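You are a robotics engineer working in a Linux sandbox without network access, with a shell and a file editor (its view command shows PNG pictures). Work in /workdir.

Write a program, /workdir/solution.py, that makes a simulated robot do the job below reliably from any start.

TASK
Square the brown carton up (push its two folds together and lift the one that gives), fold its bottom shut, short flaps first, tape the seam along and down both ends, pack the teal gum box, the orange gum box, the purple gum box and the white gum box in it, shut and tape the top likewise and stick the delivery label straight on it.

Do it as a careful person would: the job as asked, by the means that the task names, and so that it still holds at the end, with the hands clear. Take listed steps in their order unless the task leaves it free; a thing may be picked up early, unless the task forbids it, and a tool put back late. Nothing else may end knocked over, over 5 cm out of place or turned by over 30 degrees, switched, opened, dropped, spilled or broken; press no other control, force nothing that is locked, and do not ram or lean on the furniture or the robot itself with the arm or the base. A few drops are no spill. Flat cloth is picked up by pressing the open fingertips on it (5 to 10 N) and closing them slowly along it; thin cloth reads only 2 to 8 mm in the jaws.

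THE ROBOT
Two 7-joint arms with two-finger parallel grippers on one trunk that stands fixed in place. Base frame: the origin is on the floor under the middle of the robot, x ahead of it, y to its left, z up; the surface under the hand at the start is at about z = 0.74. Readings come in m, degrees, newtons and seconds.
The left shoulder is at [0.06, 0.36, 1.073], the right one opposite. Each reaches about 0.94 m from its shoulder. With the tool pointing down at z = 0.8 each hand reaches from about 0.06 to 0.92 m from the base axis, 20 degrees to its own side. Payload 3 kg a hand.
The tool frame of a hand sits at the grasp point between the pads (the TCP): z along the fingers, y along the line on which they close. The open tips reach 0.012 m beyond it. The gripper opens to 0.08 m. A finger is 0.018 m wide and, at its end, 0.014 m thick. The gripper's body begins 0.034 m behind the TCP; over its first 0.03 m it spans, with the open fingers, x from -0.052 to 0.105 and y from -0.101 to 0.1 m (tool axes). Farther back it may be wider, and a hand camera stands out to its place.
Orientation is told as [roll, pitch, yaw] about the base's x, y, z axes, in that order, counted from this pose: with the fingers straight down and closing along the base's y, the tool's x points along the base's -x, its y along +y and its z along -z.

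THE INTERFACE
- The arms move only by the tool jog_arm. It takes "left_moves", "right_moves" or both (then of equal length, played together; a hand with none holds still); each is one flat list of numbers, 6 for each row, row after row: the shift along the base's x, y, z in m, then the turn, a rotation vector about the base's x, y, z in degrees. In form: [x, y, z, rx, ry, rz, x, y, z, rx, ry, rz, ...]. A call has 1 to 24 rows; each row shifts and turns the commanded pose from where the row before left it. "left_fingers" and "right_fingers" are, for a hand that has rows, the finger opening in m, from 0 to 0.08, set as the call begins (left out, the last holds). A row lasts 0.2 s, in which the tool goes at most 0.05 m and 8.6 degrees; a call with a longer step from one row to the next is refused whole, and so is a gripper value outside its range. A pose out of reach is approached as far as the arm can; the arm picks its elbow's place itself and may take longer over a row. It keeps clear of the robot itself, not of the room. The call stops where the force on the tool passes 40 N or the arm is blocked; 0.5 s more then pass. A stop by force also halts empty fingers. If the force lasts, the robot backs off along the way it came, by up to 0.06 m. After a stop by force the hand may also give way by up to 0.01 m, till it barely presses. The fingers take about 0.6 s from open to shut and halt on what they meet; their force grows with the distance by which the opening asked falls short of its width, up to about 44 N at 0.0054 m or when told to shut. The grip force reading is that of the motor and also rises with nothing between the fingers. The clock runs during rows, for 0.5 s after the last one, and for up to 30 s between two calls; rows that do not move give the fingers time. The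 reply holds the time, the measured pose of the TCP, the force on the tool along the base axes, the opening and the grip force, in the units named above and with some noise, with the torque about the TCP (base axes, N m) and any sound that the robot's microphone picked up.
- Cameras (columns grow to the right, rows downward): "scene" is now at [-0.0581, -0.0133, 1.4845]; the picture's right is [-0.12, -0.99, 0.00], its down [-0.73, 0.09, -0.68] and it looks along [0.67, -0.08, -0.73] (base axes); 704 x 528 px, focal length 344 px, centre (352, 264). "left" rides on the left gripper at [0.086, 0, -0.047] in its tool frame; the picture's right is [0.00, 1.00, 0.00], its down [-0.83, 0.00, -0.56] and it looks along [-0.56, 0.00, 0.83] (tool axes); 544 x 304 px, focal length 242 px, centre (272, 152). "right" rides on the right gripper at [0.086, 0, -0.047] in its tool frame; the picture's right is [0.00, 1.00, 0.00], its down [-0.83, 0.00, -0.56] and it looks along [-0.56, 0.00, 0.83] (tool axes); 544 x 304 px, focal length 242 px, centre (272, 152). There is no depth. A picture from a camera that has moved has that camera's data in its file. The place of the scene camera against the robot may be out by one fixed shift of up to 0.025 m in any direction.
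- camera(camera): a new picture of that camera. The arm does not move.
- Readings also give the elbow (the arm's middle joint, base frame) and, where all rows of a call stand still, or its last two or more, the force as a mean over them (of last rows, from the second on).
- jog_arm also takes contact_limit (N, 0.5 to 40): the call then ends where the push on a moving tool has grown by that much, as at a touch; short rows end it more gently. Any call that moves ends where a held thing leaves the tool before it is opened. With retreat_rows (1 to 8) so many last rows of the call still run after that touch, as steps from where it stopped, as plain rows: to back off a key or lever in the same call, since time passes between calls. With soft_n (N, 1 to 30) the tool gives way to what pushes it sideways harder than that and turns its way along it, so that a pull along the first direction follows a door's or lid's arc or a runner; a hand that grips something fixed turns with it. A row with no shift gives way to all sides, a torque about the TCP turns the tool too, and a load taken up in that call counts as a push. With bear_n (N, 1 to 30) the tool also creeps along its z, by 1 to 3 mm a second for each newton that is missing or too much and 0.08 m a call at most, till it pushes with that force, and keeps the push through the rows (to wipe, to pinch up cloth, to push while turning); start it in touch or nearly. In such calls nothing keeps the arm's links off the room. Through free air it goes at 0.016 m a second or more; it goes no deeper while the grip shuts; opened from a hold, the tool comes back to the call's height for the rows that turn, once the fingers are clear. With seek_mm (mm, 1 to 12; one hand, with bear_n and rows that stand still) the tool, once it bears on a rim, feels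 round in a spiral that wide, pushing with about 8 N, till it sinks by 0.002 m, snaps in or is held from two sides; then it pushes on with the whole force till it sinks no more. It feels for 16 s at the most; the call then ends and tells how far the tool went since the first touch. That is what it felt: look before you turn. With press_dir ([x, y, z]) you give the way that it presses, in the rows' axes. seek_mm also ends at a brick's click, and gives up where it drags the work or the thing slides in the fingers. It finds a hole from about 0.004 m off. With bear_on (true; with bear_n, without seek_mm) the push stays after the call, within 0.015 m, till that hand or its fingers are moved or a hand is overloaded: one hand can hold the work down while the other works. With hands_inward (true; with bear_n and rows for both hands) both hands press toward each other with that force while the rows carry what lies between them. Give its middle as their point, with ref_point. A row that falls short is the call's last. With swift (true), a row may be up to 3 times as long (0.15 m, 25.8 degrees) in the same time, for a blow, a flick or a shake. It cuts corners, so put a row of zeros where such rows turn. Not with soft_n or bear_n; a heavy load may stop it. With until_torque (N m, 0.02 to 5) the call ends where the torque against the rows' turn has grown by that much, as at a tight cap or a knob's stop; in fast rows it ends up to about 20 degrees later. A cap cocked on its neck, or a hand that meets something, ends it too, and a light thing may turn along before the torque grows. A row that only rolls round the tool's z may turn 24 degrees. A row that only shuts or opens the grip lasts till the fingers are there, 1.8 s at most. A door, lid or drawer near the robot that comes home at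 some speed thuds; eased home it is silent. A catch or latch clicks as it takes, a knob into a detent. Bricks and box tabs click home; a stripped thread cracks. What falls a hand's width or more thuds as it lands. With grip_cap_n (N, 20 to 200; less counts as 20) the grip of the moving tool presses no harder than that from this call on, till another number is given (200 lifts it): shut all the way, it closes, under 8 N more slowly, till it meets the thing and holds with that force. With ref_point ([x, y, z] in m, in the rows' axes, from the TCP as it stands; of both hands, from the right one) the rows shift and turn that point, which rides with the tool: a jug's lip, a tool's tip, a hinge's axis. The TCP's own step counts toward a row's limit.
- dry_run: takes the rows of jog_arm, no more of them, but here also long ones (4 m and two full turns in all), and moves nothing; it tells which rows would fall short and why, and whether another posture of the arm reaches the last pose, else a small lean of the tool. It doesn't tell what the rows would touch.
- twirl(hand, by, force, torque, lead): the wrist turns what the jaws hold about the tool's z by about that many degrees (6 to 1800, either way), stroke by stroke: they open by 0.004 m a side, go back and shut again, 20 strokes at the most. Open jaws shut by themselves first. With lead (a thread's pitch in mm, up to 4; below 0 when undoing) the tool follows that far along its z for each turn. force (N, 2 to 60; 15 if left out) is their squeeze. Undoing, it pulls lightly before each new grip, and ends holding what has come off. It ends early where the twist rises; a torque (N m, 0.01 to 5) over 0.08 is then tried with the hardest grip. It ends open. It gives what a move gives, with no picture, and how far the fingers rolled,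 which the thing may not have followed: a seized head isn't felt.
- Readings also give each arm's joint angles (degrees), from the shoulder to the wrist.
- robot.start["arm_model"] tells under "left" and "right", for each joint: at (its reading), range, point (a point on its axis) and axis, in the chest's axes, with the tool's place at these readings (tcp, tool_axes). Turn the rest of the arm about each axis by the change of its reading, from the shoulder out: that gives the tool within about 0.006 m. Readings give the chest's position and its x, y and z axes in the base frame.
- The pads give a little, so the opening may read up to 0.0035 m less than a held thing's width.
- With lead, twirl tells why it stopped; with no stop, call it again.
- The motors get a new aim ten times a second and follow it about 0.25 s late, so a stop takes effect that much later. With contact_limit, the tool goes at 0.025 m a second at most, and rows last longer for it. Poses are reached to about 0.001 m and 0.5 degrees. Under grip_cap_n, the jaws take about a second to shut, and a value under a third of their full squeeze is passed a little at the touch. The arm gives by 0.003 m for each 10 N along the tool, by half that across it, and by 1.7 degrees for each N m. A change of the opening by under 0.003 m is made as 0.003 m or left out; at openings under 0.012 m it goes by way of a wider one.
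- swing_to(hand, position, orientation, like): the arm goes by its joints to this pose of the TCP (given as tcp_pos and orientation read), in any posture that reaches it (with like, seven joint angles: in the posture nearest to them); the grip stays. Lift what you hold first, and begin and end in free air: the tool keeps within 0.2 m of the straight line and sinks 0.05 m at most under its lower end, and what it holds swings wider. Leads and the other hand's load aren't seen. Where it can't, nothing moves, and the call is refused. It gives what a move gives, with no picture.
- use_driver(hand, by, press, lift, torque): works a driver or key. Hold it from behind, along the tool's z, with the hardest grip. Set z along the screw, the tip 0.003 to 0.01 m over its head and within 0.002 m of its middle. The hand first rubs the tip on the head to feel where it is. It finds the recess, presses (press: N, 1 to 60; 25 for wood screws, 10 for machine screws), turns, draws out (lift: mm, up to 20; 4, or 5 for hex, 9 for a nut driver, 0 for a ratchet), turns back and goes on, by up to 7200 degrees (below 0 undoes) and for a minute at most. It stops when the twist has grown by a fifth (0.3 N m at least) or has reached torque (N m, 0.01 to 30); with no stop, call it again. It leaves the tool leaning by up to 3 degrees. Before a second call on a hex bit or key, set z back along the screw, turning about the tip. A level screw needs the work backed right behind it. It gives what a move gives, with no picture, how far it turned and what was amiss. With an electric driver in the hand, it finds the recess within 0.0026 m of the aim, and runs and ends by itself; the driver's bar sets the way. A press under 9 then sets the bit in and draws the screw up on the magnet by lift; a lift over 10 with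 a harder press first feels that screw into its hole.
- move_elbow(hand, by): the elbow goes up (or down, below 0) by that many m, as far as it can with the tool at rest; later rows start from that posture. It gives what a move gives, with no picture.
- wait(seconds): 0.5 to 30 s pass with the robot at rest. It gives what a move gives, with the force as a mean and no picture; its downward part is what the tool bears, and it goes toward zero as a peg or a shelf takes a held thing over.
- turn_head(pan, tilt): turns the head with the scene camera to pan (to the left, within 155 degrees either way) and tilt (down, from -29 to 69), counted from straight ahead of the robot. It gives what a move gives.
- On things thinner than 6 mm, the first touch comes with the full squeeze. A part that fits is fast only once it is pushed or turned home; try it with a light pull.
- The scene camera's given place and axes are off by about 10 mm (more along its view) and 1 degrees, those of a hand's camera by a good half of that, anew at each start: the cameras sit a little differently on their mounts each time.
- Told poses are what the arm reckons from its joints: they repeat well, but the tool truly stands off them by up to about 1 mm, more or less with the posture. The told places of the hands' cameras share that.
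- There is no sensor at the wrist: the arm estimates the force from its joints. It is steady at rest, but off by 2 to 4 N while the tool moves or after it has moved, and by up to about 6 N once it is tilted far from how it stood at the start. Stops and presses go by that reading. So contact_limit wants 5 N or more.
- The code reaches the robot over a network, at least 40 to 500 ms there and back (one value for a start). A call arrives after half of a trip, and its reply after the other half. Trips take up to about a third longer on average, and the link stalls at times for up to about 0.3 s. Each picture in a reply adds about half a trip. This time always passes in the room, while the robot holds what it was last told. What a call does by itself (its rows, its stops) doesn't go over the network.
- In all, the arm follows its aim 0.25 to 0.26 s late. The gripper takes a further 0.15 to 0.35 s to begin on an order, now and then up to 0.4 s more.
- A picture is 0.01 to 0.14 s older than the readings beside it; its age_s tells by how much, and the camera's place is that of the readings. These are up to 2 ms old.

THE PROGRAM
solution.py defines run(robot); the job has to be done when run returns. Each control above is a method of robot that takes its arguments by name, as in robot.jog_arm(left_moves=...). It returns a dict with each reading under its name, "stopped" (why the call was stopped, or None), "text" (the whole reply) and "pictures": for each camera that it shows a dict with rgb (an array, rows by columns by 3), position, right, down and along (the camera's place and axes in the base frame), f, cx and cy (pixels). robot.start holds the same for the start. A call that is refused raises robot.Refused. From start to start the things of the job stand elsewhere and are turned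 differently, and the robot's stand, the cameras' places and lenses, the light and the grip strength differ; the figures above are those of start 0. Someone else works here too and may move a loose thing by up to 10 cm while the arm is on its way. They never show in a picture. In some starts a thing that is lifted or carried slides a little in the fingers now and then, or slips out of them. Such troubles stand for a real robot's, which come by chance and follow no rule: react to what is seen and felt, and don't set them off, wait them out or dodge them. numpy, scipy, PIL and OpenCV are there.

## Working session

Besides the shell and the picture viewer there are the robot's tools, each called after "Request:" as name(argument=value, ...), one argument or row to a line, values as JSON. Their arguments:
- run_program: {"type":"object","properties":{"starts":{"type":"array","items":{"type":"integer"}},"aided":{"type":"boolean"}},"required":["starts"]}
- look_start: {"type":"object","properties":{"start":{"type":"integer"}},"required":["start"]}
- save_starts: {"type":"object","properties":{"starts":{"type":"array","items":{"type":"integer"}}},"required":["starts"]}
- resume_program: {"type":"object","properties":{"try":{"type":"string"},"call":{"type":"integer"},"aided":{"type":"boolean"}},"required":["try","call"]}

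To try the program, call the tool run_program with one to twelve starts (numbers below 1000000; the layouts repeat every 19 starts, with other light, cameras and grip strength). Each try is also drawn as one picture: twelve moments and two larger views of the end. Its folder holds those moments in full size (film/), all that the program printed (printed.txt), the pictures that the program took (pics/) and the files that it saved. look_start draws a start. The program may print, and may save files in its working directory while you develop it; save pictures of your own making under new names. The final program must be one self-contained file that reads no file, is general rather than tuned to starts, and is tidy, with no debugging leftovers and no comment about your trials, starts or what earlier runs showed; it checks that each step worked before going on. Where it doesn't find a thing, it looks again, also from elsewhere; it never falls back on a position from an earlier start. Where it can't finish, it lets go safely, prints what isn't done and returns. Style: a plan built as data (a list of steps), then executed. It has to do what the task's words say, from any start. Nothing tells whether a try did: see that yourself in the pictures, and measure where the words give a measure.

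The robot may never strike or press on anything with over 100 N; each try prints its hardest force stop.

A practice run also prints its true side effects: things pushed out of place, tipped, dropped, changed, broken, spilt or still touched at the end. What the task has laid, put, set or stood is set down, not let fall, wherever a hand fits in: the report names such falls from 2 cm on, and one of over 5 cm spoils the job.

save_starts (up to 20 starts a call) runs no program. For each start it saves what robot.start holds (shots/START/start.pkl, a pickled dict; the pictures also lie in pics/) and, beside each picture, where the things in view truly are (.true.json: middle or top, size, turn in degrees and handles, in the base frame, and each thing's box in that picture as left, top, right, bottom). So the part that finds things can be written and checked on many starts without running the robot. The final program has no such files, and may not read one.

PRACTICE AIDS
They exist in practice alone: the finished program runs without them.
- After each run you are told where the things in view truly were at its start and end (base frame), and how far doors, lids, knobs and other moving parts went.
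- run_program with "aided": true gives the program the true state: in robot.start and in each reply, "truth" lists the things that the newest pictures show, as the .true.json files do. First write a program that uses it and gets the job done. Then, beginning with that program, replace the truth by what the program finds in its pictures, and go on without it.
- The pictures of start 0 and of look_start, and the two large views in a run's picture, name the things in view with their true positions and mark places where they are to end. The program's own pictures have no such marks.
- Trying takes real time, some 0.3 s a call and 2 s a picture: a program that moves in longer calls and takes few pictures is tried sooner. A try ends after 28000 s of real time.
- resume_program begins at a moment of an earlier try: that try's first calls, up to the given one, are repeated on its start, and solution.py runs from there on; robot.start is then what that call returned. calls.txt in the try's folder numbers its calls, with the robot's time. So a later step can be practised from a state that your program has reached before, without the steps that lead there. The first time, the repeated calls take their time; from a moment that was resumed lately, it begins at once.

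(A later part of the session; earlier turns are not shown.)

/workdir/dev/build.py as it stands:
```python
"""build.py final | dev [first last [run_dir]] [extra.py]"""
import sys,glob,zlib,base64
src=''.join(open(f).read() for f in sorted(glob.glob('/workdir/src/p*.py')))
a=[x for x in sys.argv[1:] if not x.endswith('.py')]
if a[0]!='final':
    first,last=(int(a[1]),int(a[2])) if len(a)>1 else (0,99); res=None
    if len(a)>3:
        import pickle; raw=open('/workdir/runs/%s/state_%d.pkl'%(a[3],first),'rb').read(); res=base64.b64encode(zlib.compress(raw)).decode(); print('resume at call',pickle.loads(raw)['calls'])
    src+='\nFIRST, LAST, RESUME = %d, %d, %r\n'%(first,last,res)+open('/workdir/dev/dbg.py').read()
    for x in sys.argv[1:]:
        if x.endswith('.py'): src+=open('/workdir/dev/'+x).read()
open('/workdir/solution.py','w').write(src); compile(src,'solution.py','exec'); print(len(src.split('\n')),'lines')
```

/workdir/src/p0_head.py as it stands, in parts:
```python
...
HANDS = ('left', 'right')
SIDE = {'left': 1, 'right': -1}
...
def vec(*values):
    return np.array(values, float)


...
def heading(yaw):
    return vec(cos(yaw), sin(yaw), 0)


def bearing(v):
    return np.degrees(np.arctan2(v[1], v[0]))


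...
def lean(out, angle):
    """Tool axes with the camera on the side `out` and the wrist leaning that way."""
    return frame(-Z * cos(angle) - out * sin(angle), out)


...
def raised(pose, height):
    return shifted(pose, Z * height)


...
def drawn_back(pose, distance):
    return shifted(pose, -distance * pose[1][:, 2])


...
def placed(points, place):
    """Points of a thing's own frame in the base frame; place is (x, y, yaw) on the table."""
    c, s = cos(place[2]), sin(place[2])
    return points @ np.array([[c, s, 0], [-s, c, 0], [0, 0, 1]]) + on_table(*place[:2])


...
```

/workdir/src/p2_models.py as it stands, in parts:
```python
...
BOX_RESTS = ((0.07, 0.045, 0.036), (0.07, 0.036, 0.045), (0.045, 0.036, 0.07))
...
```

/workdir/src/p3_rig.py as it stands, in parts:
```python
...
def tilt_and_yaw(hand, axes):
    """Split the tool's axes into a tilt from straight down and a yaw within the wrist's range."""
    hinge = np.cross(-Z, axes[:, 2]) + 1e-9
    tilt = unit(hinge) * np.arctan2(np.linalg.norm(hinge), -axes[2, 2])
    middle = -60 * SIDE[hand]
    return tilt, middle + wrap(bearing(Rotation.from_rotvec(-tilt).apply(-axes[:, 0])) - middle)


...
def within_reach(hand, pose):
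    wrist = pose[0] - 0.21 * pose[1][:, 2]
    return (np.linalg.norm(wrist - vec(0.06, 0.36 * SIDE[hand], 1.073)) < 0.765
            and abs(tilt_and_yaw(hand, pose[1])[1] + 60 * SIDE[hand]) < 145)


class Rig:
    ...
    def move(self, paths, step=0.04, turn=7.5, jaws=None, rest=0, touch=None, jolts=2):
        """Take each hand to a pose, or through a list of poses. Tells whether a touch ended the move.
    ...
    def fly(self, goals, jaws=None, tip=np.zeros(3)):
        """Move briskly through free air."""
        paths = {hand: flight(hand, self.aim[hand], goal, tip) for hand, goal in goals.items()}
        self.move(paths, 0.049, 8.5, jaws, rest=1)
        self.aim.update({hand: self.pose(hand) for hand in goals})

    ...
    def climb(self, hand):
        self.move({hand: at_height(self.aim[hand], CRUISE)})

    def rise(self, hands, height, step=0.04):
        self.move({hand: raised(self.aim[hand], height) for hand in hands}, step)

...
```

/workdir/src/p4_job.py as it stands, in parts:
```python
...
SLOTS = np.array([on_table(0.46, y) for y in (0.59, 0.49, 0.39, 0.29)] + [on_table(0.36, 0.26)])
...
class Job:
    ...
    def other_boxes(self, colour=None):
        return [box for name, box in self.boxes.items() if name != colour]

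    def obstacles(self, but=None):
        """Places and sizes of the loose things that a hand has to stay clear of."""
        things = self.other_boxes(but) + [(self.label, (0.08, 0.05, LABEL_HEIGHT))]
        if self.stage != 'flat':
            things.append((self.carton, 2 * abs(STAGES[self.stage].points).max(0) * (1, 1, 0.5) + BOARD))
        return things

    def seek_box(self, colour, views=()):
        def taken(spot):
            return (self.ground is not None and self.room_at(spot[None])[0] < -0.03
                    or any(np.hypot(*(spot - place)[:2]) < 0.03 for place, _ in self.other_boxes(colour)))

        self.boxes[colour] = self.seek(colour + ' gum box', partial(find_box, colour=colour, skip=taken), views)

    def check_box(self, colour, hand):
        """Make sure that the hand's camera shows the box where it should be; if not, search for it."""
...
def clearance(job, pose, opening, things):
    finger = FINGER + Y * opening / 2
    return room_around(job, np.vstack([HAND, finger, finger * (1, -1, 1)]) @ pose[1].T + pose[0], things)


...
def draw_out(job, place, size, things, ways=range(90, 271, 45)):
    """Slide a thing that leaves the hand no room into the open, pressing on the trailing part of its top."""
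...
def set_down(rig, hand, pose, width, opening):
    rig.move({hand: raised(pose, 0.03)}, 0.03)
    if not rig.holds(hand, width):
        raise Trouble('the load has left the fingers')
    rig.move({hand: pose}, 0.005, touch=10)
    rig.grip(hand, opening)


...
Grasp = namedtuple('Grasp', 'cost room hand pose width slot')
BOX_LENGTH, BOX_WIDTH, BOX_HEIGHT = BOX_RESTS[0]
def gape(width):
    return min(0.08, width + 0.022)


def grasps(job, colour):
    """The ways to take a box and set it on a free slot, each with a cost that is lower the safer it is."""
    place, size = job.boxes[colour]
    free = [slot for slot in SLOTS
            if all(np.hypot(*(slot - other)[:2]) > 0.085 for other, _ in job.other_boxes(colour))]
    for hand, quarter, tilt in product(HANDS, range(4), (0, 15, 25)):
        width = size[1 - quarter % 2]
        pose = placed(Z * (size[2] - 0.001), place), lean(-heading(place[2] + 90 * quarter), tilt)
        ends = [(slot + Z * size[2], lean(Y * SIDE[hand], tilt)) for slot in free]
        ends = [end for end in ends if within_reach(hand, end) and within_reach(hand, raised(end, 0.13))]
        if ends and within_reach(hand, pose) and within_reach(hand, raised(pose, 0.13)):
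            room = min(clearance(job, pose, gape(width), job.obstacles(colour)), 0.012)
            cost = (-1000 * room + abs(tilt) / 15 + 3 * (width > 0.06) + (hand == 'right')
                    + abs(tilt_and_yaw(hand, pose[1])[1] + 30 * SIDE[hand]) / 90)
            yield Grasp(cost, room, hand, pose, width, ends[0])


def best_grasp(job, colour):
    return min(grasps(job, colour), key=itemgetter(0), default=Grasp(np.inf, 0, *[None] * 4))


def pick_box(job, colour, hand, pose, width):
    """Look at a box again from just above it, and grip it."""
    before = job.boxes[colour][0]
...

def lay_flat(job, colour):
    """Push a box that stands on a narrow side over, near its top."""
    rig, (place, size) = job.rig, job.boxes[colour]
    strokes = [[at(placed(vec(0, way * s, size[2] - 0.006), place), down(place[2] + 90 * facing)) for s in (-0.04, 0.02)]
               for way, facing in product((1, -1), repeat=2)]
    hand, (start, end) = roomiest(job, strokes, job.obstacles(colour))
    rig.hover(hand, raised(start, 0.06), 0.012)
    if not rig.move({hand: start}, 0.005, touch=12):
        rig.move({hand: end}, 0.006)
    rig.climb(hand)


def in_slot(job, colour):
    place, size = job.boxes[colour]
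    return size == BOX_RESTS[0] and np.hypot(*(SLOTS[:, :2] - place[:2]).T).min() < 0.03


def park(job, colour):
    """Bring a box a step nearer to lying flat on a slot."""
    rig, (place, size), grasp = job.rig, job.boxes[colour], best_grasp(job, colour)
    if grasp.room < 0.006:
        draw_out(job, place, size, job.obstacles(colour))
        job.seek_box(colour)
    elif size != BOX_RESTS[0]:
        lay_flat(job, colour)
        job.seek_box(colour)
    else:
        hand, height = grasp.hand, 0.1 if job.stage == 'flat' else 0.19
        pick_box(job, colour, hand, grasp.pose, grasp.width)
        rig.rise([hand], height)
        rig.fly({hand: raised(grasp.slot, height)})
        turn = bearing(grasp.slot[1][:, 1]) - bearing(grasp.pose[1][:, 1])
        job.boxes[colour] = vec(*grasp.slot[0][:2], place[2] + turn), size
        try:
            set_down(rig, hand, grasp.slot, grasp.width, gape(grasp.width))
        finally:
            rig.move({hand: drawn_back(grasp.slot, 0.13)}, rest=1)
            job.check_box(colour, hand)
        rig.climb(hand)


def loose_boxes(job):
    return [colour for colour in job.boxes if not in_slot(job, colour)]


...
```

```bash
cd /workdir/dev; cat ed.py; cat S; cat o2.py | head -40; cat > e_tmp.py <<'EOF'
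import re
p='/workdir/src/p4_job.py'; s=open(p).read()
a=s.index('def grasps(job, colour):'); b=s.index('def best_grasp')
s=s[:a]+'''def grasps(job, colour):
    """The ways to take a box and set it on a free slot, each with a cost that is lower the safer it is.

    A box that stands on a narrow side is tipped on the way, so that it comes to lie flat.
    """
    (place, size), things = job.boxes[colour], job.obstacles(colour)
    free = [slot for slot in SLOTS
            if all(np.hypot(*(slot - other)[:2]) > 0.085 for other, _ in job.other_boxes(colour))]
    ways = product(range(4), (0, 15, 25), (0,)) if size == BOX_RESTS[0] else product((1, 3), (-30,), (60,))
    for (quarter, tilt, tipping), hand in product(ways, HANDS):
        width = size[1 - quarter % 2]
        pose = placed(Z * (size[2] - 0.001), place), lean(-heading(place[2] + 90 * quarter), tilt)
        ends = [(slot + Z * BOX_HEIGHT, lean(out, tilt + tipping)) for slot in free for out in (Y * SIDE[hand], -X)]
        end = next((end for end in ends if within_reach(hand, end) and within_reach(hand, raised(end, 0.13))
                    and clearance(job, end, gape(width), things) > 0.003), None)
        if end and within_reach(hand, pose) and within_reach(hand, raised(pose, 0.13)):
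            room = min(clearance(job, pose, gape(width), things), 0.012)
            cost = (-1000 * room + abs(tilt) / 15 + 3 * (width > 0.06) + (hand == 'right')
                    + abs(tilt_and_yaw(hand, pose[1])[1] + 30 * SIDE[hand]) / 90)
            yield Grasp(cost, room, hand, pose, width, end)


'''+s[b:]
a=s.index('def lay_flat(job, colour):'); b=s.index('def in_slot')
s=s[:a]+s[b:]
a=s.index('def park(job, colour):'); b=s.index('def loose_boxes')
s=s[:a]+'''def park(job, colour):
    """Set a box on a slot or, if the hand has no room at it, draw it out first."""
    rig, (place, size), grasp = job.rig, job.boxes[colour], best_grasp(job, colour)
    if grasp.room < 0.006:
        draw_out(job, place, size, job.obstacles(colour))
        job.seek_box(colour)
        return
    hand, height = grasp.hand, 0.1 if job.stage == 'flat' else 0.19
    pick_box(job, colour, hand, grasp.pose, grasp.width)
    rig.rise([hand], height)
    rig.fly({hand: raised(grasp.slot, height)})
    turn = bearing(grasp.slot[1][:, 1]) - bearing(grasp.pose[1][:, 1]) + 90 * (size[0] != BOX_LENGTH)
    job.boxes[colour] = vec(*grasp.slot[0][:2], place[2] + turn), BOX_RESTS[0]
    try:
        set_down(rig, hand, grasp.slot, grasp.width, gape(grasp.width))
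    finally:
        rig.move({hand: drawn_back(grasp.slot, 0.13)}, rest=1)
        job.check_box(colour, hand)
    rig.climb(hand)


'''+s[b:]
open(p,'w').write(s)
EOF
python3 e_tmp.py; head -60 ../runs/050_start23/log.txt
```

```text
def sub(f,a,b):
    f='/workdir/src/'+f; p=open(f).read(); assert p.count(a)==1,(f,a,p.count(a)); open(f,'w').write(p.replace(a,b))
def fn(f,name,new):
    """replace the top-level def/class or method `name` by new text"""
    import re
    f='/workdir/src/'+f; p=open(f).read()
    m=re.search(r'^( *)(def|class) %s\b'%name,p,re.M); ind=m.group(1)
    e=re.search(r'\n\n+(?= {0,%d}[^ \n])|\n+\Z'%len(ind),p[m.end():]); end=m.end()+e.start()
    open(f,'w').write(p[:m.start()]+new.strip('\n')+p[end:] if new.strip() else p[:m.start()]+p[m.end()+e.end():])
#!/bin/bash
# summary of the last batch (or $1): only unusual lines
cd /workdir/runs; n=${1:-$(ls | tail -1 | cut -c1-3)}; date +%T
for d in ${n}_*; do echo "## $d"; grep -E "TROUBLE|REFUSED|force |! |\*|Trace|Error|END|LABEL|DROP|TAPE" $d/log.txt | grep -v "stop:" | sed -E 's/; the commanded.*//; s/, /,/g; s/ \| C\[.*//' | cut -c1-${2:-150}; done
import sys,glob,pickle,time
for f in sorted(glob.glob('/workdir/src/p*.py')): exec(open(f).read())
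import fake; from fake import Fake; from lay import things; from sv import load
CAL=pickle.load(open('cal.pkl','rb'))
Fake.dry=None
_sw=Fake.swing_to
def feel(s,hand,pose,start,limit,sense,goal,stiffness,stride=0.004):
    s.move({hand:pose(start)}); x=start+0.016 if limit<0 else (start+limit)/2; s.move({hand:pose(x)}); return x
Rig.feel=feel; Rig.holds=lambda s,h,width=None: True; Rig.look=lambda s,h: None
Job.sight=lambda s,*st: (s.rig.go_home(),st[0])[1]
def seek_box(s,c,views=()):
    if s.pending is not None: s.boxes[c]=(s.pending,BOX_RESTS[0]); s.pending=None
Job.seek_box=seek_box; Job.check_box=lambda s,c,h: None
Job.seek=lambda s,what,find,views=(): s.gun if 'gun' in what else s.label
find_gun=lambda v: J.gun; fit_gun=lambda v,p,u,r:(1,p,u)
coverage=lambda *a: 1
Rig.free_hands=lambda s: list(HANDS)
_do=draw_out
def draw_out(job,place,size,things,*w):
    print('   DRAW',place); job.pending=place-(.08,0,0); _do(job,place,size,things,*w)
def setup(s):
    global J
    T=things(s)
    if s<10: D,T2=load(s); T={**T2,**T}
    F=Fake(); J=Job(F); J.pending=None
    pl=lambda n,o=0: vec(*T[n]['centre'][:2],wrap(T[n]['yaw']+o))
    J.carton=pl('brown carton') if s!=9 else vec(.66,-.1,151); J.label=pl('delivery label',90)
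    g=pl('red tape gun') if 'red tape gun' in T else vec(.66,-.46,0); J.gun_home=vec(*placed(vec(-.045,-.0186,0),g)[:2],g[2]); J.gun=J.gun_home,False
    J.boxes={c:(pl(c+' gum box',90),BOX_RESTS[0]) for c in COLOURS if c+' gum box' in T}
    J.work[0]=np.clip(J.label[0]-0.235,0.515,0.53)
    if s<10: J.ground=standing_ground([View(D[h+str(k)][0],h,D[h+str(k)][1],.08,CAL[s][h]) for h in HANDS for k in range(4)],J.boxes.values(),J.label)
    else:
        loc=unplaced(GRID,J.label); tk=(abs(loc[...,0]-.04)<.055)&(abs(loc[...,1])<.06); tk|=(GRID[...,0]>max(.76,J.label[0]+.02))&(GRID[...,1]>J.label[1]-.5); tk=np.maximum.accumulate(tk,axis=0)
        J.ground=CELL*(ndimage.distance_transform_edt(~tk)-ndimage.distance_transform_edt(tk))
    def obst(P):
        d=ndimage.map_coordinates(J.ground,((P-GRID[0,0])[:,:2]/CELL).T,order=1,mode='nearest'); z=P[:,2]-TABLE
        leaf=P[:,1]<J.label[1]-.06; h=np.where(leaf,np.minimum(-2.7*d,.265),.08); h=np.where(d<0,h,0)
        a=np.where(d>0,np.maximum(d,z-.08*~leaf-0*leaf),np.where(leaf&(h<.265),(z-h)/2.9,z-h))
        return np.where(P[:,1]<J.label[1]-.5,1,a)
    F.obst=obst
0|0 == 0 find the things
13|13    seek carton [622, -95, -106] err [0.3 0.1 0. ] tilt 0  
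13|13    seek tape gun [655, -469, 9] err [ 2.   0.2 -0. ] tilt 0  
13|13    seek label [799, 151, -1] err [ 0.1  0.4 -0.5] tilt 0  
13|13    seek teal gum box [517, 108, 64] err [ 0.4 -0.6 -0. ] tilt 0  
13|13    seek orange gum box [675, 205, 6] err [0.4 0.2 0.4] tilt 0  
13|13    seek purple gum box [789, 271, 91] err [ 0.   0.6 -0. ] tilt 0  
13|13    seek white gum box [729, 65, -6] err [-0.5  0.4  0. ] tilt 0  
13|13 == 1 set the gum boxes aside
37|80   stop: stopped in row 7 (left hand): the force on the tool changed by as much as was asked; the c
70|138    moved purple gum box [-80.   0.   4.] -> [0.709, 0.27, 0.762] -2.0 90
72|141    seek purple gum box [709, 269, -92] err [ 0.3 -0.7  0.5] tilt 90 SCAN (0.07, 0.036, 0.045)
80|160    moved purple gum box [-48.   1.   0.] -> [0.661, 0.271, 0.762] 166.0 90
82|162    seek purple gum box [661, 271, -91] err [-0.  -0.4 13.1] tilt 90 SCAN (0.07, 0.036, 0.045)
90|181    moved purple gum box [-49.   2.   0.] -> [0.612, 0.273, 0.762] -169.0 90
92|183    seek purple gum box [612, 272, 90] err [  0.3  -1.3 -11.1] tilt 90 SCAN (0.07, 0.036, 0.045)
100|204    moved purple gum box [48.  0.  0.] -> [0.66, 0.273, 0.762] -170.0 90
102|207    seek purple gum box [660, 273, -90] err [-0.2 -0.3 -9.8] tilt 90 SCAN (0.07, 0.036, 0.045)
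110|225    moved purple gum box [-47.   0.   0.] -> [0.613, 0.273, 0.762] 174.0 90
112|228    seek purple gum box [612, 272, -89] err [-0.6 -0.6  7.2] tilt 90 SCAN (0.07, 0.036, 0.045)
121|250    moved purple gum box [47.  1.  0.] -> [0.66, 0.274, 0.762] -178.0 90
123|252    seek purple gum box [660, 274, -89] err [-0.1 -0.3 -0.6] tilt 90 SCAN (0.07, 0.036, 0.045)
131|271    moved purple gum box [-48.  -1.   0.] -> [0.612, 0.273, 0.762] -164.0 90
133|274    seek purple gum box [612, 272, -88] err [ -0.1  -0.7 -13.9] tilt 90 SCAN (0.07, 0.036, 0.045)
141|294    moved purple gum box [48.  1.  0.] -> [0.66, 0.274, 0.762] 119.0 90
143|297    seek purple gum box [660, 274, -87] err [ -0.2  -0.5 -25.7] tilt 90 SCAN (0.07, 0.036, 0.045)
151|315    moved purple gum box [-47.  -2.   0.] -> [0.613, 0.272, 0.762] -178.0 90
153|318    seek purple gum box [613, 271, -86] err [-0.1 -0.7  2. ] tilt 90 SCAN (0.07, 0.036, 0.045)
162|338    moved purple gum box [-47.  -3.   0.] -> [0.566, 0.269, 0.762] -173.0 90
164|341    seek purple gum box [566, 268, -86] err [ 0.1 -0.7 -2.7] tilt 90 SCAN (0.07, 0.036, 0.045)
172|359    moved purple gum box [47.  3.  0.] -> [0.613, 0.272, 0.762] -178.0 90
174|362    seek purple gum box [613, 272, -85] err [-0.4 -0.2  2.7] tilt 90 SCAN (0.07, 0.036, 0.045)
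182|382    moved purple gum box [46.  4.  0.] -> [0.659, 0.276, 0.762] 179.0 90
184|385    seek purple gum box [658, 275, -85] err [-0.6 -1.2  6.5] tilt 90 SCAN (0.07, 0.036, 0.045)
192|404    moved purple gum box [-49.  -5.   0.] -> [0.61, 0.271, 0.762] -176.0 90
194|406    seek purple gum box [611, 270, -84] err [ 0.8 -1.2  1.8] tilt 90 SCAN (0.07, 0.036, 0.045)
202|425    moved purple gum box [-46.  -6.   0.] -> [0.564, 0.265, 0.762] -174.0 90
204|428    seek purple gum box [564, 265, -84] err [0.1 0.3 0.5] tilt 90 SCAN (0.07, 0.036, 0.045)
212|446    moved purple gum box [46.  6.  0.] -> [0.61, 0.271, 0.762] 6.0 90
214|449    seek purple gum box [610, 270, -83] err [ 0.1 -0.9  1.1] tilt 90 SCAN (0.07, 0.036, 0.045)
222|469    moved purple gum box [47.  5.  0.] -> [0.657, 0.276, 0.762] -111.0 90
224|472    seek purple gum box [657, 275, -81] err [ 0.2 -0.5 29.5] tilt 90 SCAN (0.07, 0.036, 0.045)
232|490    moved purple gum box [-48.  -7.   0.] -> [0.609, 0.269, 0.762] -172.0 90
234|493    seek purple gum box [609, 269, -81] err [0.5 0.  1. ] tilt 90 SCAN (0.07, 0.036, 0.045)
242|511    moved purple gum box [46.  7.  0.] -> [0.655, 0.276, 0.762] -79.0 90
244|514    seek purple gum box [655, 276, -80] err [ 0.3 -0.  -0.9] tilt 90 SCAN (0.07, 0.036, 0.045)
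252|532    moved purple gum box [-46.  -9.   0.] -> [0.609, 0.267, 0.762] -162.0 90
254|535    seek purple gum box [609, 267, -79] err [-0.1 -0.5 -7.4] tilt 90 SCAN (0.07, 0.036, 0.045)
262|554    moved purple gum box [46.  9.  0.] -> [0.655, 0.276, 0.762] -169.0 90
264|556    seek purple gum box [655, 276, -79] err [0.5 0.1 0.5] tilt 90 SCAN (0.07, 0.036, 0.045)
272|574    moved purple gum box [-46.  -9.   0.] -> [0.609, 0.267, 0.762] -167.0 90
274|577    seek purple gum box [609, 267, -78] err [ 0.2 -0.3 -0.9] tilt 90 SCAN (0.07, 0.036, 0.045)
282|596    moved purple gum box [46.  9.  0.] -> [0.655, 0.276, 0.762] -168.0 90
284|598    seek purple gum box [655, 276, -77] err [-0.1 -0.1  0.5] tilt 90 SCAN (0.07, 0.036, 0.045)
292|617    moved purple gum box [-46. -10.   0.] -> [0.609, 0.266, 0.762] 47.0 90
294|620    seek purple gum box [609, 265, -77] err [  0.3  -0.7 -33.7] tilt 90 SCAN (0.07, 0.036, 0.045)
302|638    moved purple gum box [45. 10.  0.] -> [0.654, 0.276, 0.762] -163.0 90
304|641    seek purple gum box [654, 276, -76] err [ 0.2 -0.2 -3.1] tilt 90 SCAN (0.07, 0.036, 0.045)
312|659    moved purple gum box [-46. -11.   0.] -> [0.608, 0.265, 0.762] 1.0 90
314|662    seek purple gum box [608, 264, -75] err [-0.1 -0.8 13.9] tilt 90 SCAN (0.07, 0.036, 0.045)
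```

```bash
cd /workdir/dev; sed -n 40,80p o2.py; timeout 550 python3 o2.py '[0,1,2,3,4,5,6,7,8,9,10,11,12,13,14,15,16,17,18]' 1 2>&1 | tail -70 | cut -c1-200
```

```text
    F.obst=obst
    return F,J
if __name__=='__main__':
    which=[int(x) for x in sys.argv[2].split(',')]
    for s in eval(sys.argv[1]):
        F,J=setup(s); print('== start',s); J.rig.go_home()
        for k in which:
            st=PLAN[k]
            if k==0:
                for _ in J.scan(): pass
            else:
                if k==3: J.carton=OPENING_PLACE
                if k>6 and k!=22: J.carton=J.work
                if k==22: J.carton=label_station(J)
                if k in (4,5,6): J.carton=OPENING_PLACE
                try: st.act(J)
                except Trouble as e: print('TROUBLE',e)
            if k in(8,19): st.done(J)
            if 13<=k<=16: J.packed[COLOURS[k-13]]=lower_stack(J)[0]
            J.rig.go_home(); F.report('%d %s'%(k,st.name[:13]))
== start 0
1 set the gum b  err   0 tab   69 arms  115 obst   60 | L j4:18 j6 13 | R j4:28 j6 53
== start 1
1 set the gum b  err   0 tab   56 arms  115 obst   32 | L j4:17 j6 10 | R j4:28 j6 53
== start 2
1 set the gum b  err   0 tab   56 arms  115 obst   22 | L j4:18 j6 14 | R j4:28 j6 53
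== start 3
1 set the gum b  err   0 tab   56 arms  115 obst   38 | L j7:1 j6 10 | R j4:28 j6 53
== start 4
   DRAW [  0.789   0.27  -89.   ]
1 set the gum b  err 285 tab   35 arms  115 obst   -3 | L j1:0 j6 -33 | R j4:28 j6 53
== start 5
1 set the gum b  err   0 tab   56 arms  115 obst   35 | L j4:17 j6 9 | R j4:28 j6 53
== start 6
1 set the gum b  err   1 tab   69 arms  115 obst   38 | L j4:17 j6 10 | R j4:28 j6 53
== start 7
1 set the gum b  err   0 tab   56 arms  115 obst   15 | L j1:4 j6 12 | R j4:28 j6 33
== start 8
1 set the gum b  err   0 tab   56 arms  115 obst   33 | L j2:14 j6 10 | R j4:28 j6 53
== start 9
1 set the gum b  err   0 tab   56 arms  115 obst   23 | L j3:4 j6 7 | R j4:28 j6 53
== start 10
1 set the gum b  err   0 tab   56 arms  105 obst   40 | L j1:9 j6 12 | R j4:28 j6 42
== start 11
1 set the gum b  err   1 tab   56 arms  115 obst   27 | L j2:15 j6 11 | R j4:28 j6 53
== start 12
1 set the gum b  err   0 tab   69 arms   56 obst   75 | L j4:14 j6 10 | R j4:28 j6 40
== start 13
1 set the gum b  err   0 tab   56 arms  115 obst   27 | L j3:3 j6 11 | R j4:28 j6 53
== start 14
1 set the gum b  err   0 tab   56 arms  115 obst   49 | L j3:3 j6 8 | R j4:28 j6 53
== start 15
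   DRAW [ 7.21e-01 -7.10e-02  7.70e+01]
1 set the gum b  err   0 tab   43 arms  115 obst   19 | L j1:3 j6 11 | R j4:28 j6 6
== start 16
   DRAW [ 7.84e-01 -9.20e-02  1.29e+02]
1 set the gum b  err   0 tab   43 arms   96 obst  -15 | L j7:16 j6 14 | R j4:28 j6 8
== start 17
1 set the gum b  err   0 tab   69 arms  115 obst   56 | L j4:13 j6 10 | R j4:28 j6 53
== start 18
   DRAW [7.51e-01 1.48e-01 1.70e+02]
1 set the gum b  err   0 tab   43 arms  115 obst  -15 | L j3:17 j6 10 | R j4:28 j6 53
```

```bash
cd /workdir/dev; python3 build.py dev
```

```text
1813 lines
```

Request:
run_program(
  starts=[23,28,30,17,21,22,24,25,26,34,35,37],
  aided=true,
)

```text
start 23: the program ran to its end; ended at 1068 s after 543 calls; force stops 0; side effects: none; picture: runs/056_start23/film.png
truly, at the start (base frame, m): brown carton middle [0.622, -0.095, 0.742], turned -106.0 degrees; teal gum box middle [0.517, 0.109, 0.758], turned 154.0 degrees; brown carton inside top [0.581, -0.084, 0.806], turned -106.0 degrees; orange gum box middle [0.675, 0.205, 0.758], turned -84.0 degrees; purple gum box middle [0.789, 0.27, 0.758], turned -179.0 degrees; white gum box middle [0.729, 0.065, 0.758], turned -96.0 degrees; delivery label middle [0.799, 0.151, 0.815], turned -91.0 degrees; brown carton back wall middle [0.587, -0.215, 0.75], turned to 178.0 degrees (shut 90.0, open 0.0); brown carton back bottom flap middle [0.51, -0.193, 0.75], turned to 0.0 degrees (shut 90.0, open 0.0); brown carton back top flap middle [0.664, -0.238, 0.75], turned to 0.0 degrees (shut 90.0, open 0.0); brown carton front bottom flap middle [0.545, -0.073, 0.742], turned to 0.0 degrees (shut 90.0, open 0.0); brown carton left wall middle [0.631, -0.064, 0.748], turned to 2.0 degrees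 (shut 90.0, open 0.0); brown carton left bottom flap middle [0.558, -0.043, 0.748], turned to 0.0 degrees (shut 90.0, open 0.0); brown carton front top flap middle [0.699, -0.118, 0.742], turned to 0.0 degrees (shut 90.0, open 0.0); brown carton left top flap middle [0.704, -0.085, 0.748], turned to 0.0 degrees (shut 90.0, open 0.0); white lead middle [0.641, 0.38, 0.743]
truly, at the end (base frame, m): brown carton middle [0.513, -0.033, 0.79], turned 5.0 degrees; delivery label middle [0.518, -0.065, 0.84], turned -84.0 degrees; brown carton left top flap middle [0.457, -0.101, 0.834], turned to 89.8 degrees (shut 90.0, open 0.0); brown carton back top flap middle [0.528, -0.129, 0.838], turned to 90.1 degrees (shut 90.0, open 0.0); brown carton front top flap middle [0.516, -0.065, 0.838], turned to 90.2 degrees (shut 90.0, open 0.0); brown carton left wall middle [0.425, -0.105, 0.79], turned to 86.9 degrees (shut 90.0, open 0.0); brown carton back wall middle [0.53, -0.16, 0.79], turned to 93.1 degrees (shut 90.0, open 0.0); brown carton right wall middle [0.618, -0.089, 0.79], turned to 86.9 degrees (shut 90.0, open 0.0)
truly, parts that move: brown carton back wall turns from 90 (shut) to 0 (open) degrees: 178 at the start, 45 to 178 on the way, 93.1 at the end; brown carton back bottom flap turns from 90 (shut) to 0 (open) degrees: 0 at the start, 0 to 90.4 on the way, 90 at the end; brown carton back top flap turns from 90 (shut) to 0 (open) degrees: 0 at the start, -97.8 to 90.4 on the way, 90.1 at the end; brown carton front bottom flap turns from 90 (shut) to 0 (open) degrees: 0 at the start, -1.1 to 90.4 on the way, 90 at the end; brown carton left wall turns from 90 (shut) to 0 (open) degrees: 2 at the start, 2 to 135 on the way, 86.9 at the end; brown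 carton left bottom flap turns from 90 (shut) to 0 (open) degrees: 0 at the start, 0 to 150.4 on the way, 89.6 at the end; brown carton front top flap turns from 90 (shut) to 0 (open) degrees: 0 at the start, -95.9 to 90.4 on the way, 90.2 at the end; brown carton left top flap turns from 90 (shut) to 0 (open) degrees: 0 at the start, 0 to 97.4 on the way, 89.8 at the end
set the gum boxes aside: a pose is out of reach
pack the teal gum box: the grip is not as wide as it should be
pack the teal gum box: the teal gum box was not where it should be
The carton is packed, taped and labelled.

start 28: the program ran to its end; ended at 1104 s after 492 calls; force stops 0; side effects: none; picture: runs/056_start28/film.png
truly, at the start (base frame, m): teal gum box middle [0.691, 0.133, 0.758], turned -77.0 degrees; brown carton inside top [0.726, -0.16, 0.806], turned 151.0 degrees; orange gum box middle [0.64, 0.239, 0.758], turned 3.0 degrees; purple gum box middle [0.718, 0.045, 0.758], turned 127.0 degrees; white gum box middle [0.792, 0.189, 0.758], turned 115.0 degrees; delivery label middle [0.89, 0.161, 0.815], turned -63.0 degrees; brown carton back top flap middle [0.558, -0.207, 0.75], turned to 0.0 degrees (shut 90.0, open 0.0); brown carton back wall middle [0.596, -0.136, 0.75], turned to 178.0 degrees (shut 90.0, open 0.0); brown carton right wall middle [0.567, -0.121, 0.744], turned to 2.0 degrees (shut 90.0, open 0.0); brown carton back bottom flap middle [0.635, -0.066, 0.75], turned to 0.0 degrees (shut 90.0, open 0.0); brown carton front top flap middle [0.667, -0.267, 0.742], turned to 0.0 degrees (shut 90.0, open 0.0); brown carton right bottom flap middle [0.604, -0.054, 0.744], turned to -0.0 degrees (shut 90.0, open 0.0); brown carton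 left top flap middle [0.698, -0.279, 0.748], turned to 0.0 degrees (shut 90.0, open 0.0); brown carton left wall middle [0.734, -0.212, 0.748], turned to 2.0 degrees (shut 90.0, open 0.0); white lead middle [0.691, 0.38, 0.743]; brown carton front bottom flap middle [0.744, -0.126, 0.742], turned to 0.0 degrees (shut 90.0, open 0.0)
truly, at the end (base frame, m): brown carton middle [0.51, -0.035, 0.79], turned 5.0 degrees; delivery label middle [0.517, -0.063, 0.84], turned -84.0 degrees; brown carton left top flap middle [0.453, -0.102, 0.834], turned to 89.9 degrees (shut 90.0, open 0.0); brown carton back top flap middle [0.524, -0.13, 0.838], turned to 90.1 degrees (shut 90.0, open 0.0); brown carton front top flap middle [0.512, -0.066, 0.838], turned to 90.2 degrees (shut 90.0, open 0.0); brown carton right top flap middle [0.583, -0.095, 0.834], turned to 89.9 degrees (shut 90.0, open 0.0); brown carton left wall middle [0.422, -0.107, 0.79], turned to 86.9 degrees (shut 90.0, open 0.0); brown carton back wall middle [0.527, -0.162, 0.79], turned to 93.1 degrees (shut 90.0, open 0.0); brown carton right wall middle [0.615, -0.09, 0.79], turned to 86.9 degrees (shut 90.0, open 0.0)
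truly, parts that move: brown carton back top flap turns from 90 (shut) to 0 (open) degrees: 0 at the start, -97.5 to 90.4 on the way, 90.1 at the end; brown carton back wall turns from 90 (shut) to 0 (open) degrees: 178 at the start, 45 to 178 on the way, 93.1 at the end; brown carton right wall turns from 90 (shut) to 0 (open) degrees: 2 at the start, 2 to 91.5 on the way, 86.9 at the end; brown carton back bottom flap turns from 90 (shut) to 0 (open) degrees: 0 at the start, 0 to 90.4 on the way, 90 at the end; brown carton front top flap turns from 90 (shut) to 0 (open) degrees: 0 at the start, -97.7 to 90.4 on the way, 90.2 at the end; brown carton right bottom flap turns from 90 (shut) to 0 (open) degrees: -0 at the start, -0 to 151.9 on the way, 89.7 at the end; brown carton left top flap turns from 90 (shut) to 0 (open) degrees: 0 at the start, 0 to 99.6 on the way, 89.9 at the end; brown carton left wall turns from 90 (shut) to 0 (open) degrees: 2 at the start, 2 to 135 on the way, 86.9 at the end
set the gum boxes aside: stopped in row 7 (left hand): the held thing left the tool; the commanded pose is now the measured one
set the gum boxes aside: the white gum box was not where it should be
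The carton is packed, taped and labelled.

start 30: the program ran to its end; ended at 1106 s after 484 calls; force stops 0; side effects: none; picture: runs/056_start30/film.png
truly, at the start (base frame, m): brown carton middle [0.75, -0.124, 0.742], turned -123.0 degrees; teal gum box middle [0.616, 0.138, 0.758], turned -108.0 degrees; brown carton inside top [0.714, -0.101, 0.806], turned -123.0 degrees; orange gum box middle [0.725, 0.163, 0.758], turned -61.0 degrees; purple gum box middle [0.61, 0.052, 0.758], turned -125.0 degrees; white gum box middle [0.766, 0.068, 0.758], turned -142.0 degrees; delivery label middle [0.859, 0.079, 0.815], turned -96.0 degrees; brown carton right bottom flap middle [0.601, -0.215, 0.744], turned to -0.0 degrees (shut 90.0, open 0.0); brown carton back bottom flap middle [0.615, -0.186, 0.75], turned to 0.0 degrees (shut 90.0, open 0.0); brown carton back wall middle [0.682, -0.229, 0.75], turned to 178.0 degrees (shut 90.0, open 0.0); white lead middle [0.691, 0.28, 0.743]; brown carton back top flap middle [0.75, -0.272, 0.75], turned to 0.0 degrees (shut 90.0, open 0.0); brown carton front bottom flap middle [0.682, -0.081, 0.742], turned to 0.0 degrees (shut 90.0, open 0.0); white plug middle [0.809, 0.232, 0.746], turned -90.0 degrees; brown carton left bottom flap middle [0.703, -0.055, 0.748], turned to 0.0 degrees (shut 90.0, open 0.0); white plug middle [0.809, 0.328, 0.746], turned -90.0 degrees
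truly, at the end (base frame, m): brown carton middle [0.514, -0.052, 0.79], turned 5.0 degrees; delivery label middle [0.521, -0.08, 0.84], turned -85.0 degrees; brown carton left top flap middle [0.457, -0.12, 0.834], turned to 89.8 degrees (shut 90.0, open 0.0); brown carton back top flap middle [0.528, -0.148, 0.838], turned to 90.1 degrees (shut 90.0, open 0.0); brown carton front top flap middle [0.516, -0.084, 0.838], turned to 90.2 degrees (shut 90.0, open 0.0); brown carton left wall middle [0.426, -0.124, 0.79], turned to 86.9 degrees (shut 90.0, open 0.0); brown carton back wall middle [0.531, -0.18, 0.79], turned to 93.1 degrees (shut 90.0, open 0.0); brown carton right wall middle [0.619, -0.108, 0.79], turned to 86.9 degrees (shut 90.0, open 0.0)
truly, parts that move: brown carton right bottom flap turns from 90 (shut) to 0 (open) degrees: -0 at the start, -0 to 150.3 on the way, 89.7 at the end; brown carton back bottom flap turns from 90 (shut) to 0 (open) degrees: 0 at the start, 0 to 90.4 on the way, 90 at the end; brown carton back wall turns from 90 (shut) to 0 (open) degrees: 178 at the start, 45 to 178 on the way, 93.1 at the end; brown carton back top flap turns from 90 (shut) to 0 (open) degrees: 0 at the start, -96.7 to 90.4 on the way, 90.1 at the end; brown carton front bottom flap turns from 90 (shut) to 0 (open) degrees: 0 at the start, -1.3 to 90.4 on the way, 90 at the end; brown carton left bottom flap turns from 90 (shut) to 0 (open) degrees: 0 at the start, 0 to 148.9 on the way, 89.6 at the end; brown carton right wall turns from 90 (shut) to 0 (open) degrees: 2 at the start, 2 to 90.9 on the way, 86.9 at the end; brown carton left wall turns from 90 (shut) to 0 (open) degrees: 2 at the start, 2 to 135 on the way, 86.9 at the end
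The carton is packed, taped and labelled.

start 17: the program ran to its end; ended at 979 s after 469 calls; force stops 0; side effects: none; picture: runs/056_start17/film.png
truly, at the start (base frame, m): brown carton middle [0.611, -0.124, 0.742], turned -116.0 degrees; teal gum box middle [0.486, 0.103, 0.758], turned 30.0 degrees; brown carton inside top [0.573, -0.105, 0.806], turned -116.0 degrees; orange gum box middle [0.414, 0.202, 0.758], turned 131.0 degrees; purple gum box middle [0.671, 0.092, 0.758], turned 29.0 degrees; white gum box middle [0.533, 0.204, 0.758], turned -15.0 degrees; delivery label middle [0.798, 0.111, 0.815], turned -103.0 degrees; brown carton left wall middle [0.625, -0.095, 0.748], turned to 2.0 degrees (shut 90.0, open 0.0); brown carton left bottom flap middle [0.557, -0.061, 0.748], turned to 0.0 degrees (shut 90.0, open 0.0); brown carton front bottom flap middle [0.539, -0.088, 0.742], turned to 0.0 degrees (shut 90.0, open 0.0); brown carton back wall middle [0.555, -0.236, 0.75], turned to 178.0 degrees (shut 90.0, open 0.0); brown carton left top flap middle [0.693, -0.128, 0.748], turned to 0.0 degrees (shut 90.0, open 0.0); brown carton front top flap middle [0.682, -0.159, 0.742], turned to 0.0 degrees (shut 90.0, open 0.0); brown carton back bottom flap middle [0.483, -0.2, 0.75], turned to 0.0 degrees (shut 90.0, open 0.0); white lead middle [0.591, 0.33, 0.743]; brown carton back top flap middle [0.627, -0.271, 0.75], turned to 0.0 degrees (shut 90.0, open 0.0)
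truly, at the end (base frame, m): brown carton middle [0.51, -0.034, 0.79], turned 5.0 degrees; delivery label middle [0.519, -0.065, 0.84], turned -84.0 degrees; brown carton left top flap middle [0.453, -0.102, 0.834], turned to 89.9 degrees (shut 90.0, open 0.0); brown carton back top flap middle [0.524, -0.13, 0.838], turned to 90.1 degrees (shut 90.0, open 0.0); brown carton front top flap middle [0.512, -0.066, 0.838], turned to 90.3 degrees (shut 90.0, open 0.0); brown carton right top flap middle [0.583, -0.094, 0.834], turned to 89.9 degrees (shut 90.0, open 0.0); brown carton left wall middle [0.422, -0.106, 0.79], turned to 86.9 degrees (shut 90.0, open 0.0); brown carton back wall middle [0.527, -0.162, 0.79], turned to 93.1 degrees (shut 90.0, open 0.0); brown carton right wall middle [0.615, -0.09, 0.79], turned to 86.9 degrees (shut 90.0, open 0.0)
truly, parts that move: brown carton left wall turns from 90 (shut) to 0 (open) degrees: 2 at the start, 2 to 135 on the way, 86.9 at the end; brown carton left bottom flap turns from 90 (shut) to 0 (open) degrees: 0 at the start, 0 to 148.6 on the way, 89.6 at the end; brown carton front bottom flap turns from 90 (shut) to 0 (open) degrees: 0 at the start, -1.1 to 90.4 on the way, 90 at the end; brown carton back wall turns from 90 (shut) to 0 (open) degrees: 178 at the start, 45 to 178 on the way, 93.1 at the end; brown carton left top flap turns from 90 (shut) to 0 (open) degrees: 0 at the start, 0 to 98.1 on the way, 89.9 at the end; brown carton front top flap turns from 90 (shut) to 0 (open) degrees: 0 at the start, -96.4 to 90.4 on the way, 90.3 at the end; brown carton back bottom flap turns from 90 (shut) to 0 (open) degrees: 0 at the start, 0 to 90.4 on the way, 90 at the end; brown carton back top flap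 turns from 90 (shut) to 0 (open) degrees: 0 at the start, -95.5 to 90.4 on the way, 90.1 at the end
The carton is packed, taped and labelled.

start 21: the program ran to its end; ended at 1537 s after 767 calls; force stops 1, the hardest at 40 N; side effects: none; picture: runs/056_start21/film.png
truly, at the start (base frame, m): brown carton middle [0.573, -0.233, 0.742], turned -72.0 degrees; teal gum box middle [0.547, -0.037, 0.758], turned -77.0 degrees; brown carton inside top [0.533, -0.247, 0.806], turned -72.0 degrees; orange gum box middle [0.577, 0.066, 0.758], turned -73.0 degrees; purple gum box middle [0.667, -0.026, 0.758], turned -2.0 degrees; white gum box middle [0.454, 0.108, 0.758], turned 173.0 degrees; delivery label middle [0.742, 0.001, 0.815], turned -86.0 degrees; brown carton front bottom flap middle [0.497, -0.259, 0.742], turned to 0.0 degrees (shut 90.0, open 0.0); brown carton left bottom flap middle [0.491, -0.226, 0.748], turned to 0.0 degrees (shut 90.0, open 0.0); brown carton back bottom flap middle [0.537, -0.377, 0.75], turned to 0.0 degrees (shut 90.0, open 0.0); brown carton left wall middle [0.563, -0.202, 0.748], turned to 2.0 degrees (shut 90.0, open 0.0); brown carton back wall middle [0.613, -0.352, 0.75], turned to 178.0 degrees (shut 90.0, open 0.0); brown carton left top flap middle [0.635, -0.178, 0.748], turned to 0.0 degrees (shut 90.0, open 0.0); brown carton front top flap middle [0.649, -0.208, 0.742], turned to 0.0 degrees (shut 90.0, open 0.0); white lead middle [0.591, 0.23, 0.743]; brown carton back top flap middle [0.689, -0.326, 0.75], turned to 0.0 degrees (shut 90.0, open 0.0)
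truly, at the end (base frame, m): brown carton middle [0.505, 0.069, 0.79], turned 1.0 degrees; delivery label middle [0.742, 0.001, 0.815], turned -86.0 degrees; brown carton front top flap middle [0.506, 0.037, 0.838], turned to 90.3 degrees (shut 90.0, open 0.0); brown carton back top flap middle [0.514, -0.027, 0.838], turned to 90.3 degrees (shut 90.0, open 0.0); brown carton left top flap middle [0.445, 0.005, 0.834], turned to 90.0 degrees (shut 90.0, open 0.0); brown carton right top flap middle [0.575, 0.005, 0.834], turned to 90.0 degrees (shut 90.0, open 0.0); brown carton back wall middle [0.515, -0.059, 0.79], turned to 93.0 degrees (shut 90.0, open 0.0); brown carton left wall middle [0.413, 0.003, 0.79], turned to 87.0 degrees (shut 90.0, open 0.0); red tape gun middle [0.331, -0.274, 0.769], turned 37.0 degrees; brown carton right wall middle [0.607, 0.007, 0.79], turned to 87.0 degrees (shut 90.0, open 0.0); white lead middle [0.591, 0.23, 0.743]
truly, parts that move: brown carton front bottom flap turns from 90 (shut) to 0 (open) degrees: 0 at the start, -1.1 to 90.4 on the way, 90 at the end; brown carton left bottom flap turns from 90 (shut) to 0 (open) degrees: 0 at the start, 0 to 150.3 on the way, 89.7 at the end; brown carton back bottom flap turns from 90 (shut) to 0 (open) degrees: 0 at the start, 0 to 90.4 on the way, 90 at the end; brown carton left wall turns from 90 (shut) to 0 (open) degrees: 2 at the start, 2 to 135 on the way, 87 at the end; brown carton back wall turns from 90 (shut) to 0 (open) degrees: 178 at the start, 45 to 178 on the way, 93 at the end; brown carton left top flap turns from 90 (shut) to 0 (open) degrees: 0 at the start, 0 to 97.5 on the way, 90 at the end; brown carton front top flap turns from 90 (shut) to 0 (open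) degrees: 0 at the start, -96.5 to 90.4 on the way, 90.3 at the end; brown carton back top flap turns from 90 (shut) to 0 (open) degrees: 0 at the start, -96.7 to 90.4 on the way, 90.3 at the end
set the gum boxes aside: stopped in row 3 (left hand): the held thing left the tool; the commanded pose is now the measured one
tape the bottom: stopped in row 6 (right hand): the held thing left the tool; the commanded pose is now the measured one
tape the bottom: stopped in row 6 (right hand): the held thing left the tool; the commanded pose is now the measured one
tape the top: stopped in row 6 (right hand): the force on the tool passed its limit at 40 N (the readings are from after the stop); the commanded pose is now the measured one
put the tape gun back: a pose is out of reach
put the tape gun back: a pose is out of reach
put the tape gun back: a pose is out of reach
put the tape gun back: a pose is out of reach
put the tape gun back: a pose is out of reach
put the tape gun back: a pose is out of reach
Not done: put the tape gun back; make way to the label; stick the label on

start 22: the program ran to its end; ended at 1055 s after 474 calls; force stops 0; side effects: none; picture: runs/056_start22/film.png
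truly, at the start (base frame, m): brown carton middle [0.653, -0.061, 0.742], turned -76.0 degrees; teal gum box middle [0.477, 0.094, 0.758], turned 33.0 degrees; brown carton inside top [0.612, -0.072, 0.806], turned -76.0 degrees; orange gum box middle [0.573, 0.171, 0.758], turned 32.0 degrees; purple gum box middle [0.684, 0.134, 0.758], turned -26.0 degrees; white gum box middle [0.645, 0.266, 0.758], turned 107.0 degrees; delivery label middle [0.763, 0.193, 0.815], turned -80.0 degrees; brown carton back wall middle [0.684, -0.182, 0.75], turned to 178.0 degrees (shut 90.0, open 0.0); brown carton back bottom flap middle [0.607, -0.202, 0.75], turned to 0.0 degrees (shut 90.0, open 0.0); brown carton back top flap middle [0.762, -0.162, 0.75], turned to 0.0 degrees (shut 90.0, open 0.0); brown carton front bottom flap middle [0.575, -0.081, 0.742], turned to 0.0 degrees (shut 90.0, open 0.0); brown carton left wall middle [0.645, -0.029, 0.748], turned to 2.0 degrees (shut 90.0, open 0.0); brown carton front top flap middle [0.731, -0.041, 0.742], turned to 0.0 degrees (shut 90.0, open 0.0); brown carton left bottom flap middle [0.571, -0.048, 0.748], turned to 0.0 degrees (shut 90.0, open 0.0); carton leaflet middle [0.919, -0.139, 0.873], turned -89.0 degrees; brown carton left top flap middle [0.719, -0.011, 0.748], turned to 0.0 degrees (shut 90.0, open 0.0)
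truly, at the end (base frame, m): brown carton middle [0.511, -0.033, 0.79], turned 5.0 degrees; delivery label middle [0.519, -0.064, 0.84], turned -85.0 degrees; brown carton left top flap middle [0.455, -0.101, 0.834], turned to 89.8 degrees (shut 90.0, open 0.0); brown carton back top flap middle [0.525, -0.129, 0.838], turned to 90.1 degrees (shut 90.0, open 0.0); brown carton front top flap middle [0.513, -0.065, 0.838], turned to 90.2 degrees (shut 90.0, open 0.0); brown carton left wall middle [0.423, -0.105, 0.79], turned to 86.9 degrees (shut 90.0, open 0.0); brown carton back wall middle [0.528, -0.161, 0.79], turned to 93.1 degrees (shut 90.0, open 0.0); brown carton right wall middle [0.616, -0.089, 0.79], turned to 86.9 degrees (shut 90.0, open 0.0)
truly, parts that move: brown carton back wall turns from 90 (shut) to 0 (open) degrees: 178 at the start, 45 to 178 on the way, 93.1 at the end; brown carton back bottom flap turns from 90 (shut) to 0 (open) degrees: 0 at the start, 0 to 90.4 on the way, 90 at the end; brown carton back top flap turns from 90 (shut) to 0 (open) degrees: 0 at the start, -97.8 to 90.4 on the way, 90.1 at the end; brown carton front bottom flap turns from 90 (shut) to 0 (open) degrees: 0 at the start, -1.1 to 90.4 on the way, 90 at the end; brown carton left wall turns from 90 (shut) to 0 (open) degrees: 2 at the start, 2 to 135 on the way, 86.9 at the end; brown carton front top flap turns from 90 (shut) to 0 (open) degrees: 0 at the start, -97.6 to 90.4 on the way, 90.2 at the end; brown carton left bottom flap turns from 90 (shut) to 0 (open) degrees: 0 at the start, 0 to 150 on the way, 89.6 at the end; brown carton left top flap turns from 90 (shut) to 0 (open) degrees: 0 at the start, 0 to 98.8 on the way, 89.8 at the end
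The carton is packed, taped and labelled.

start 24: the program ran to its end; ended at 1018 s after 465 calls; force stops 0; side effects: none; picture: runs/056_start24/film.png
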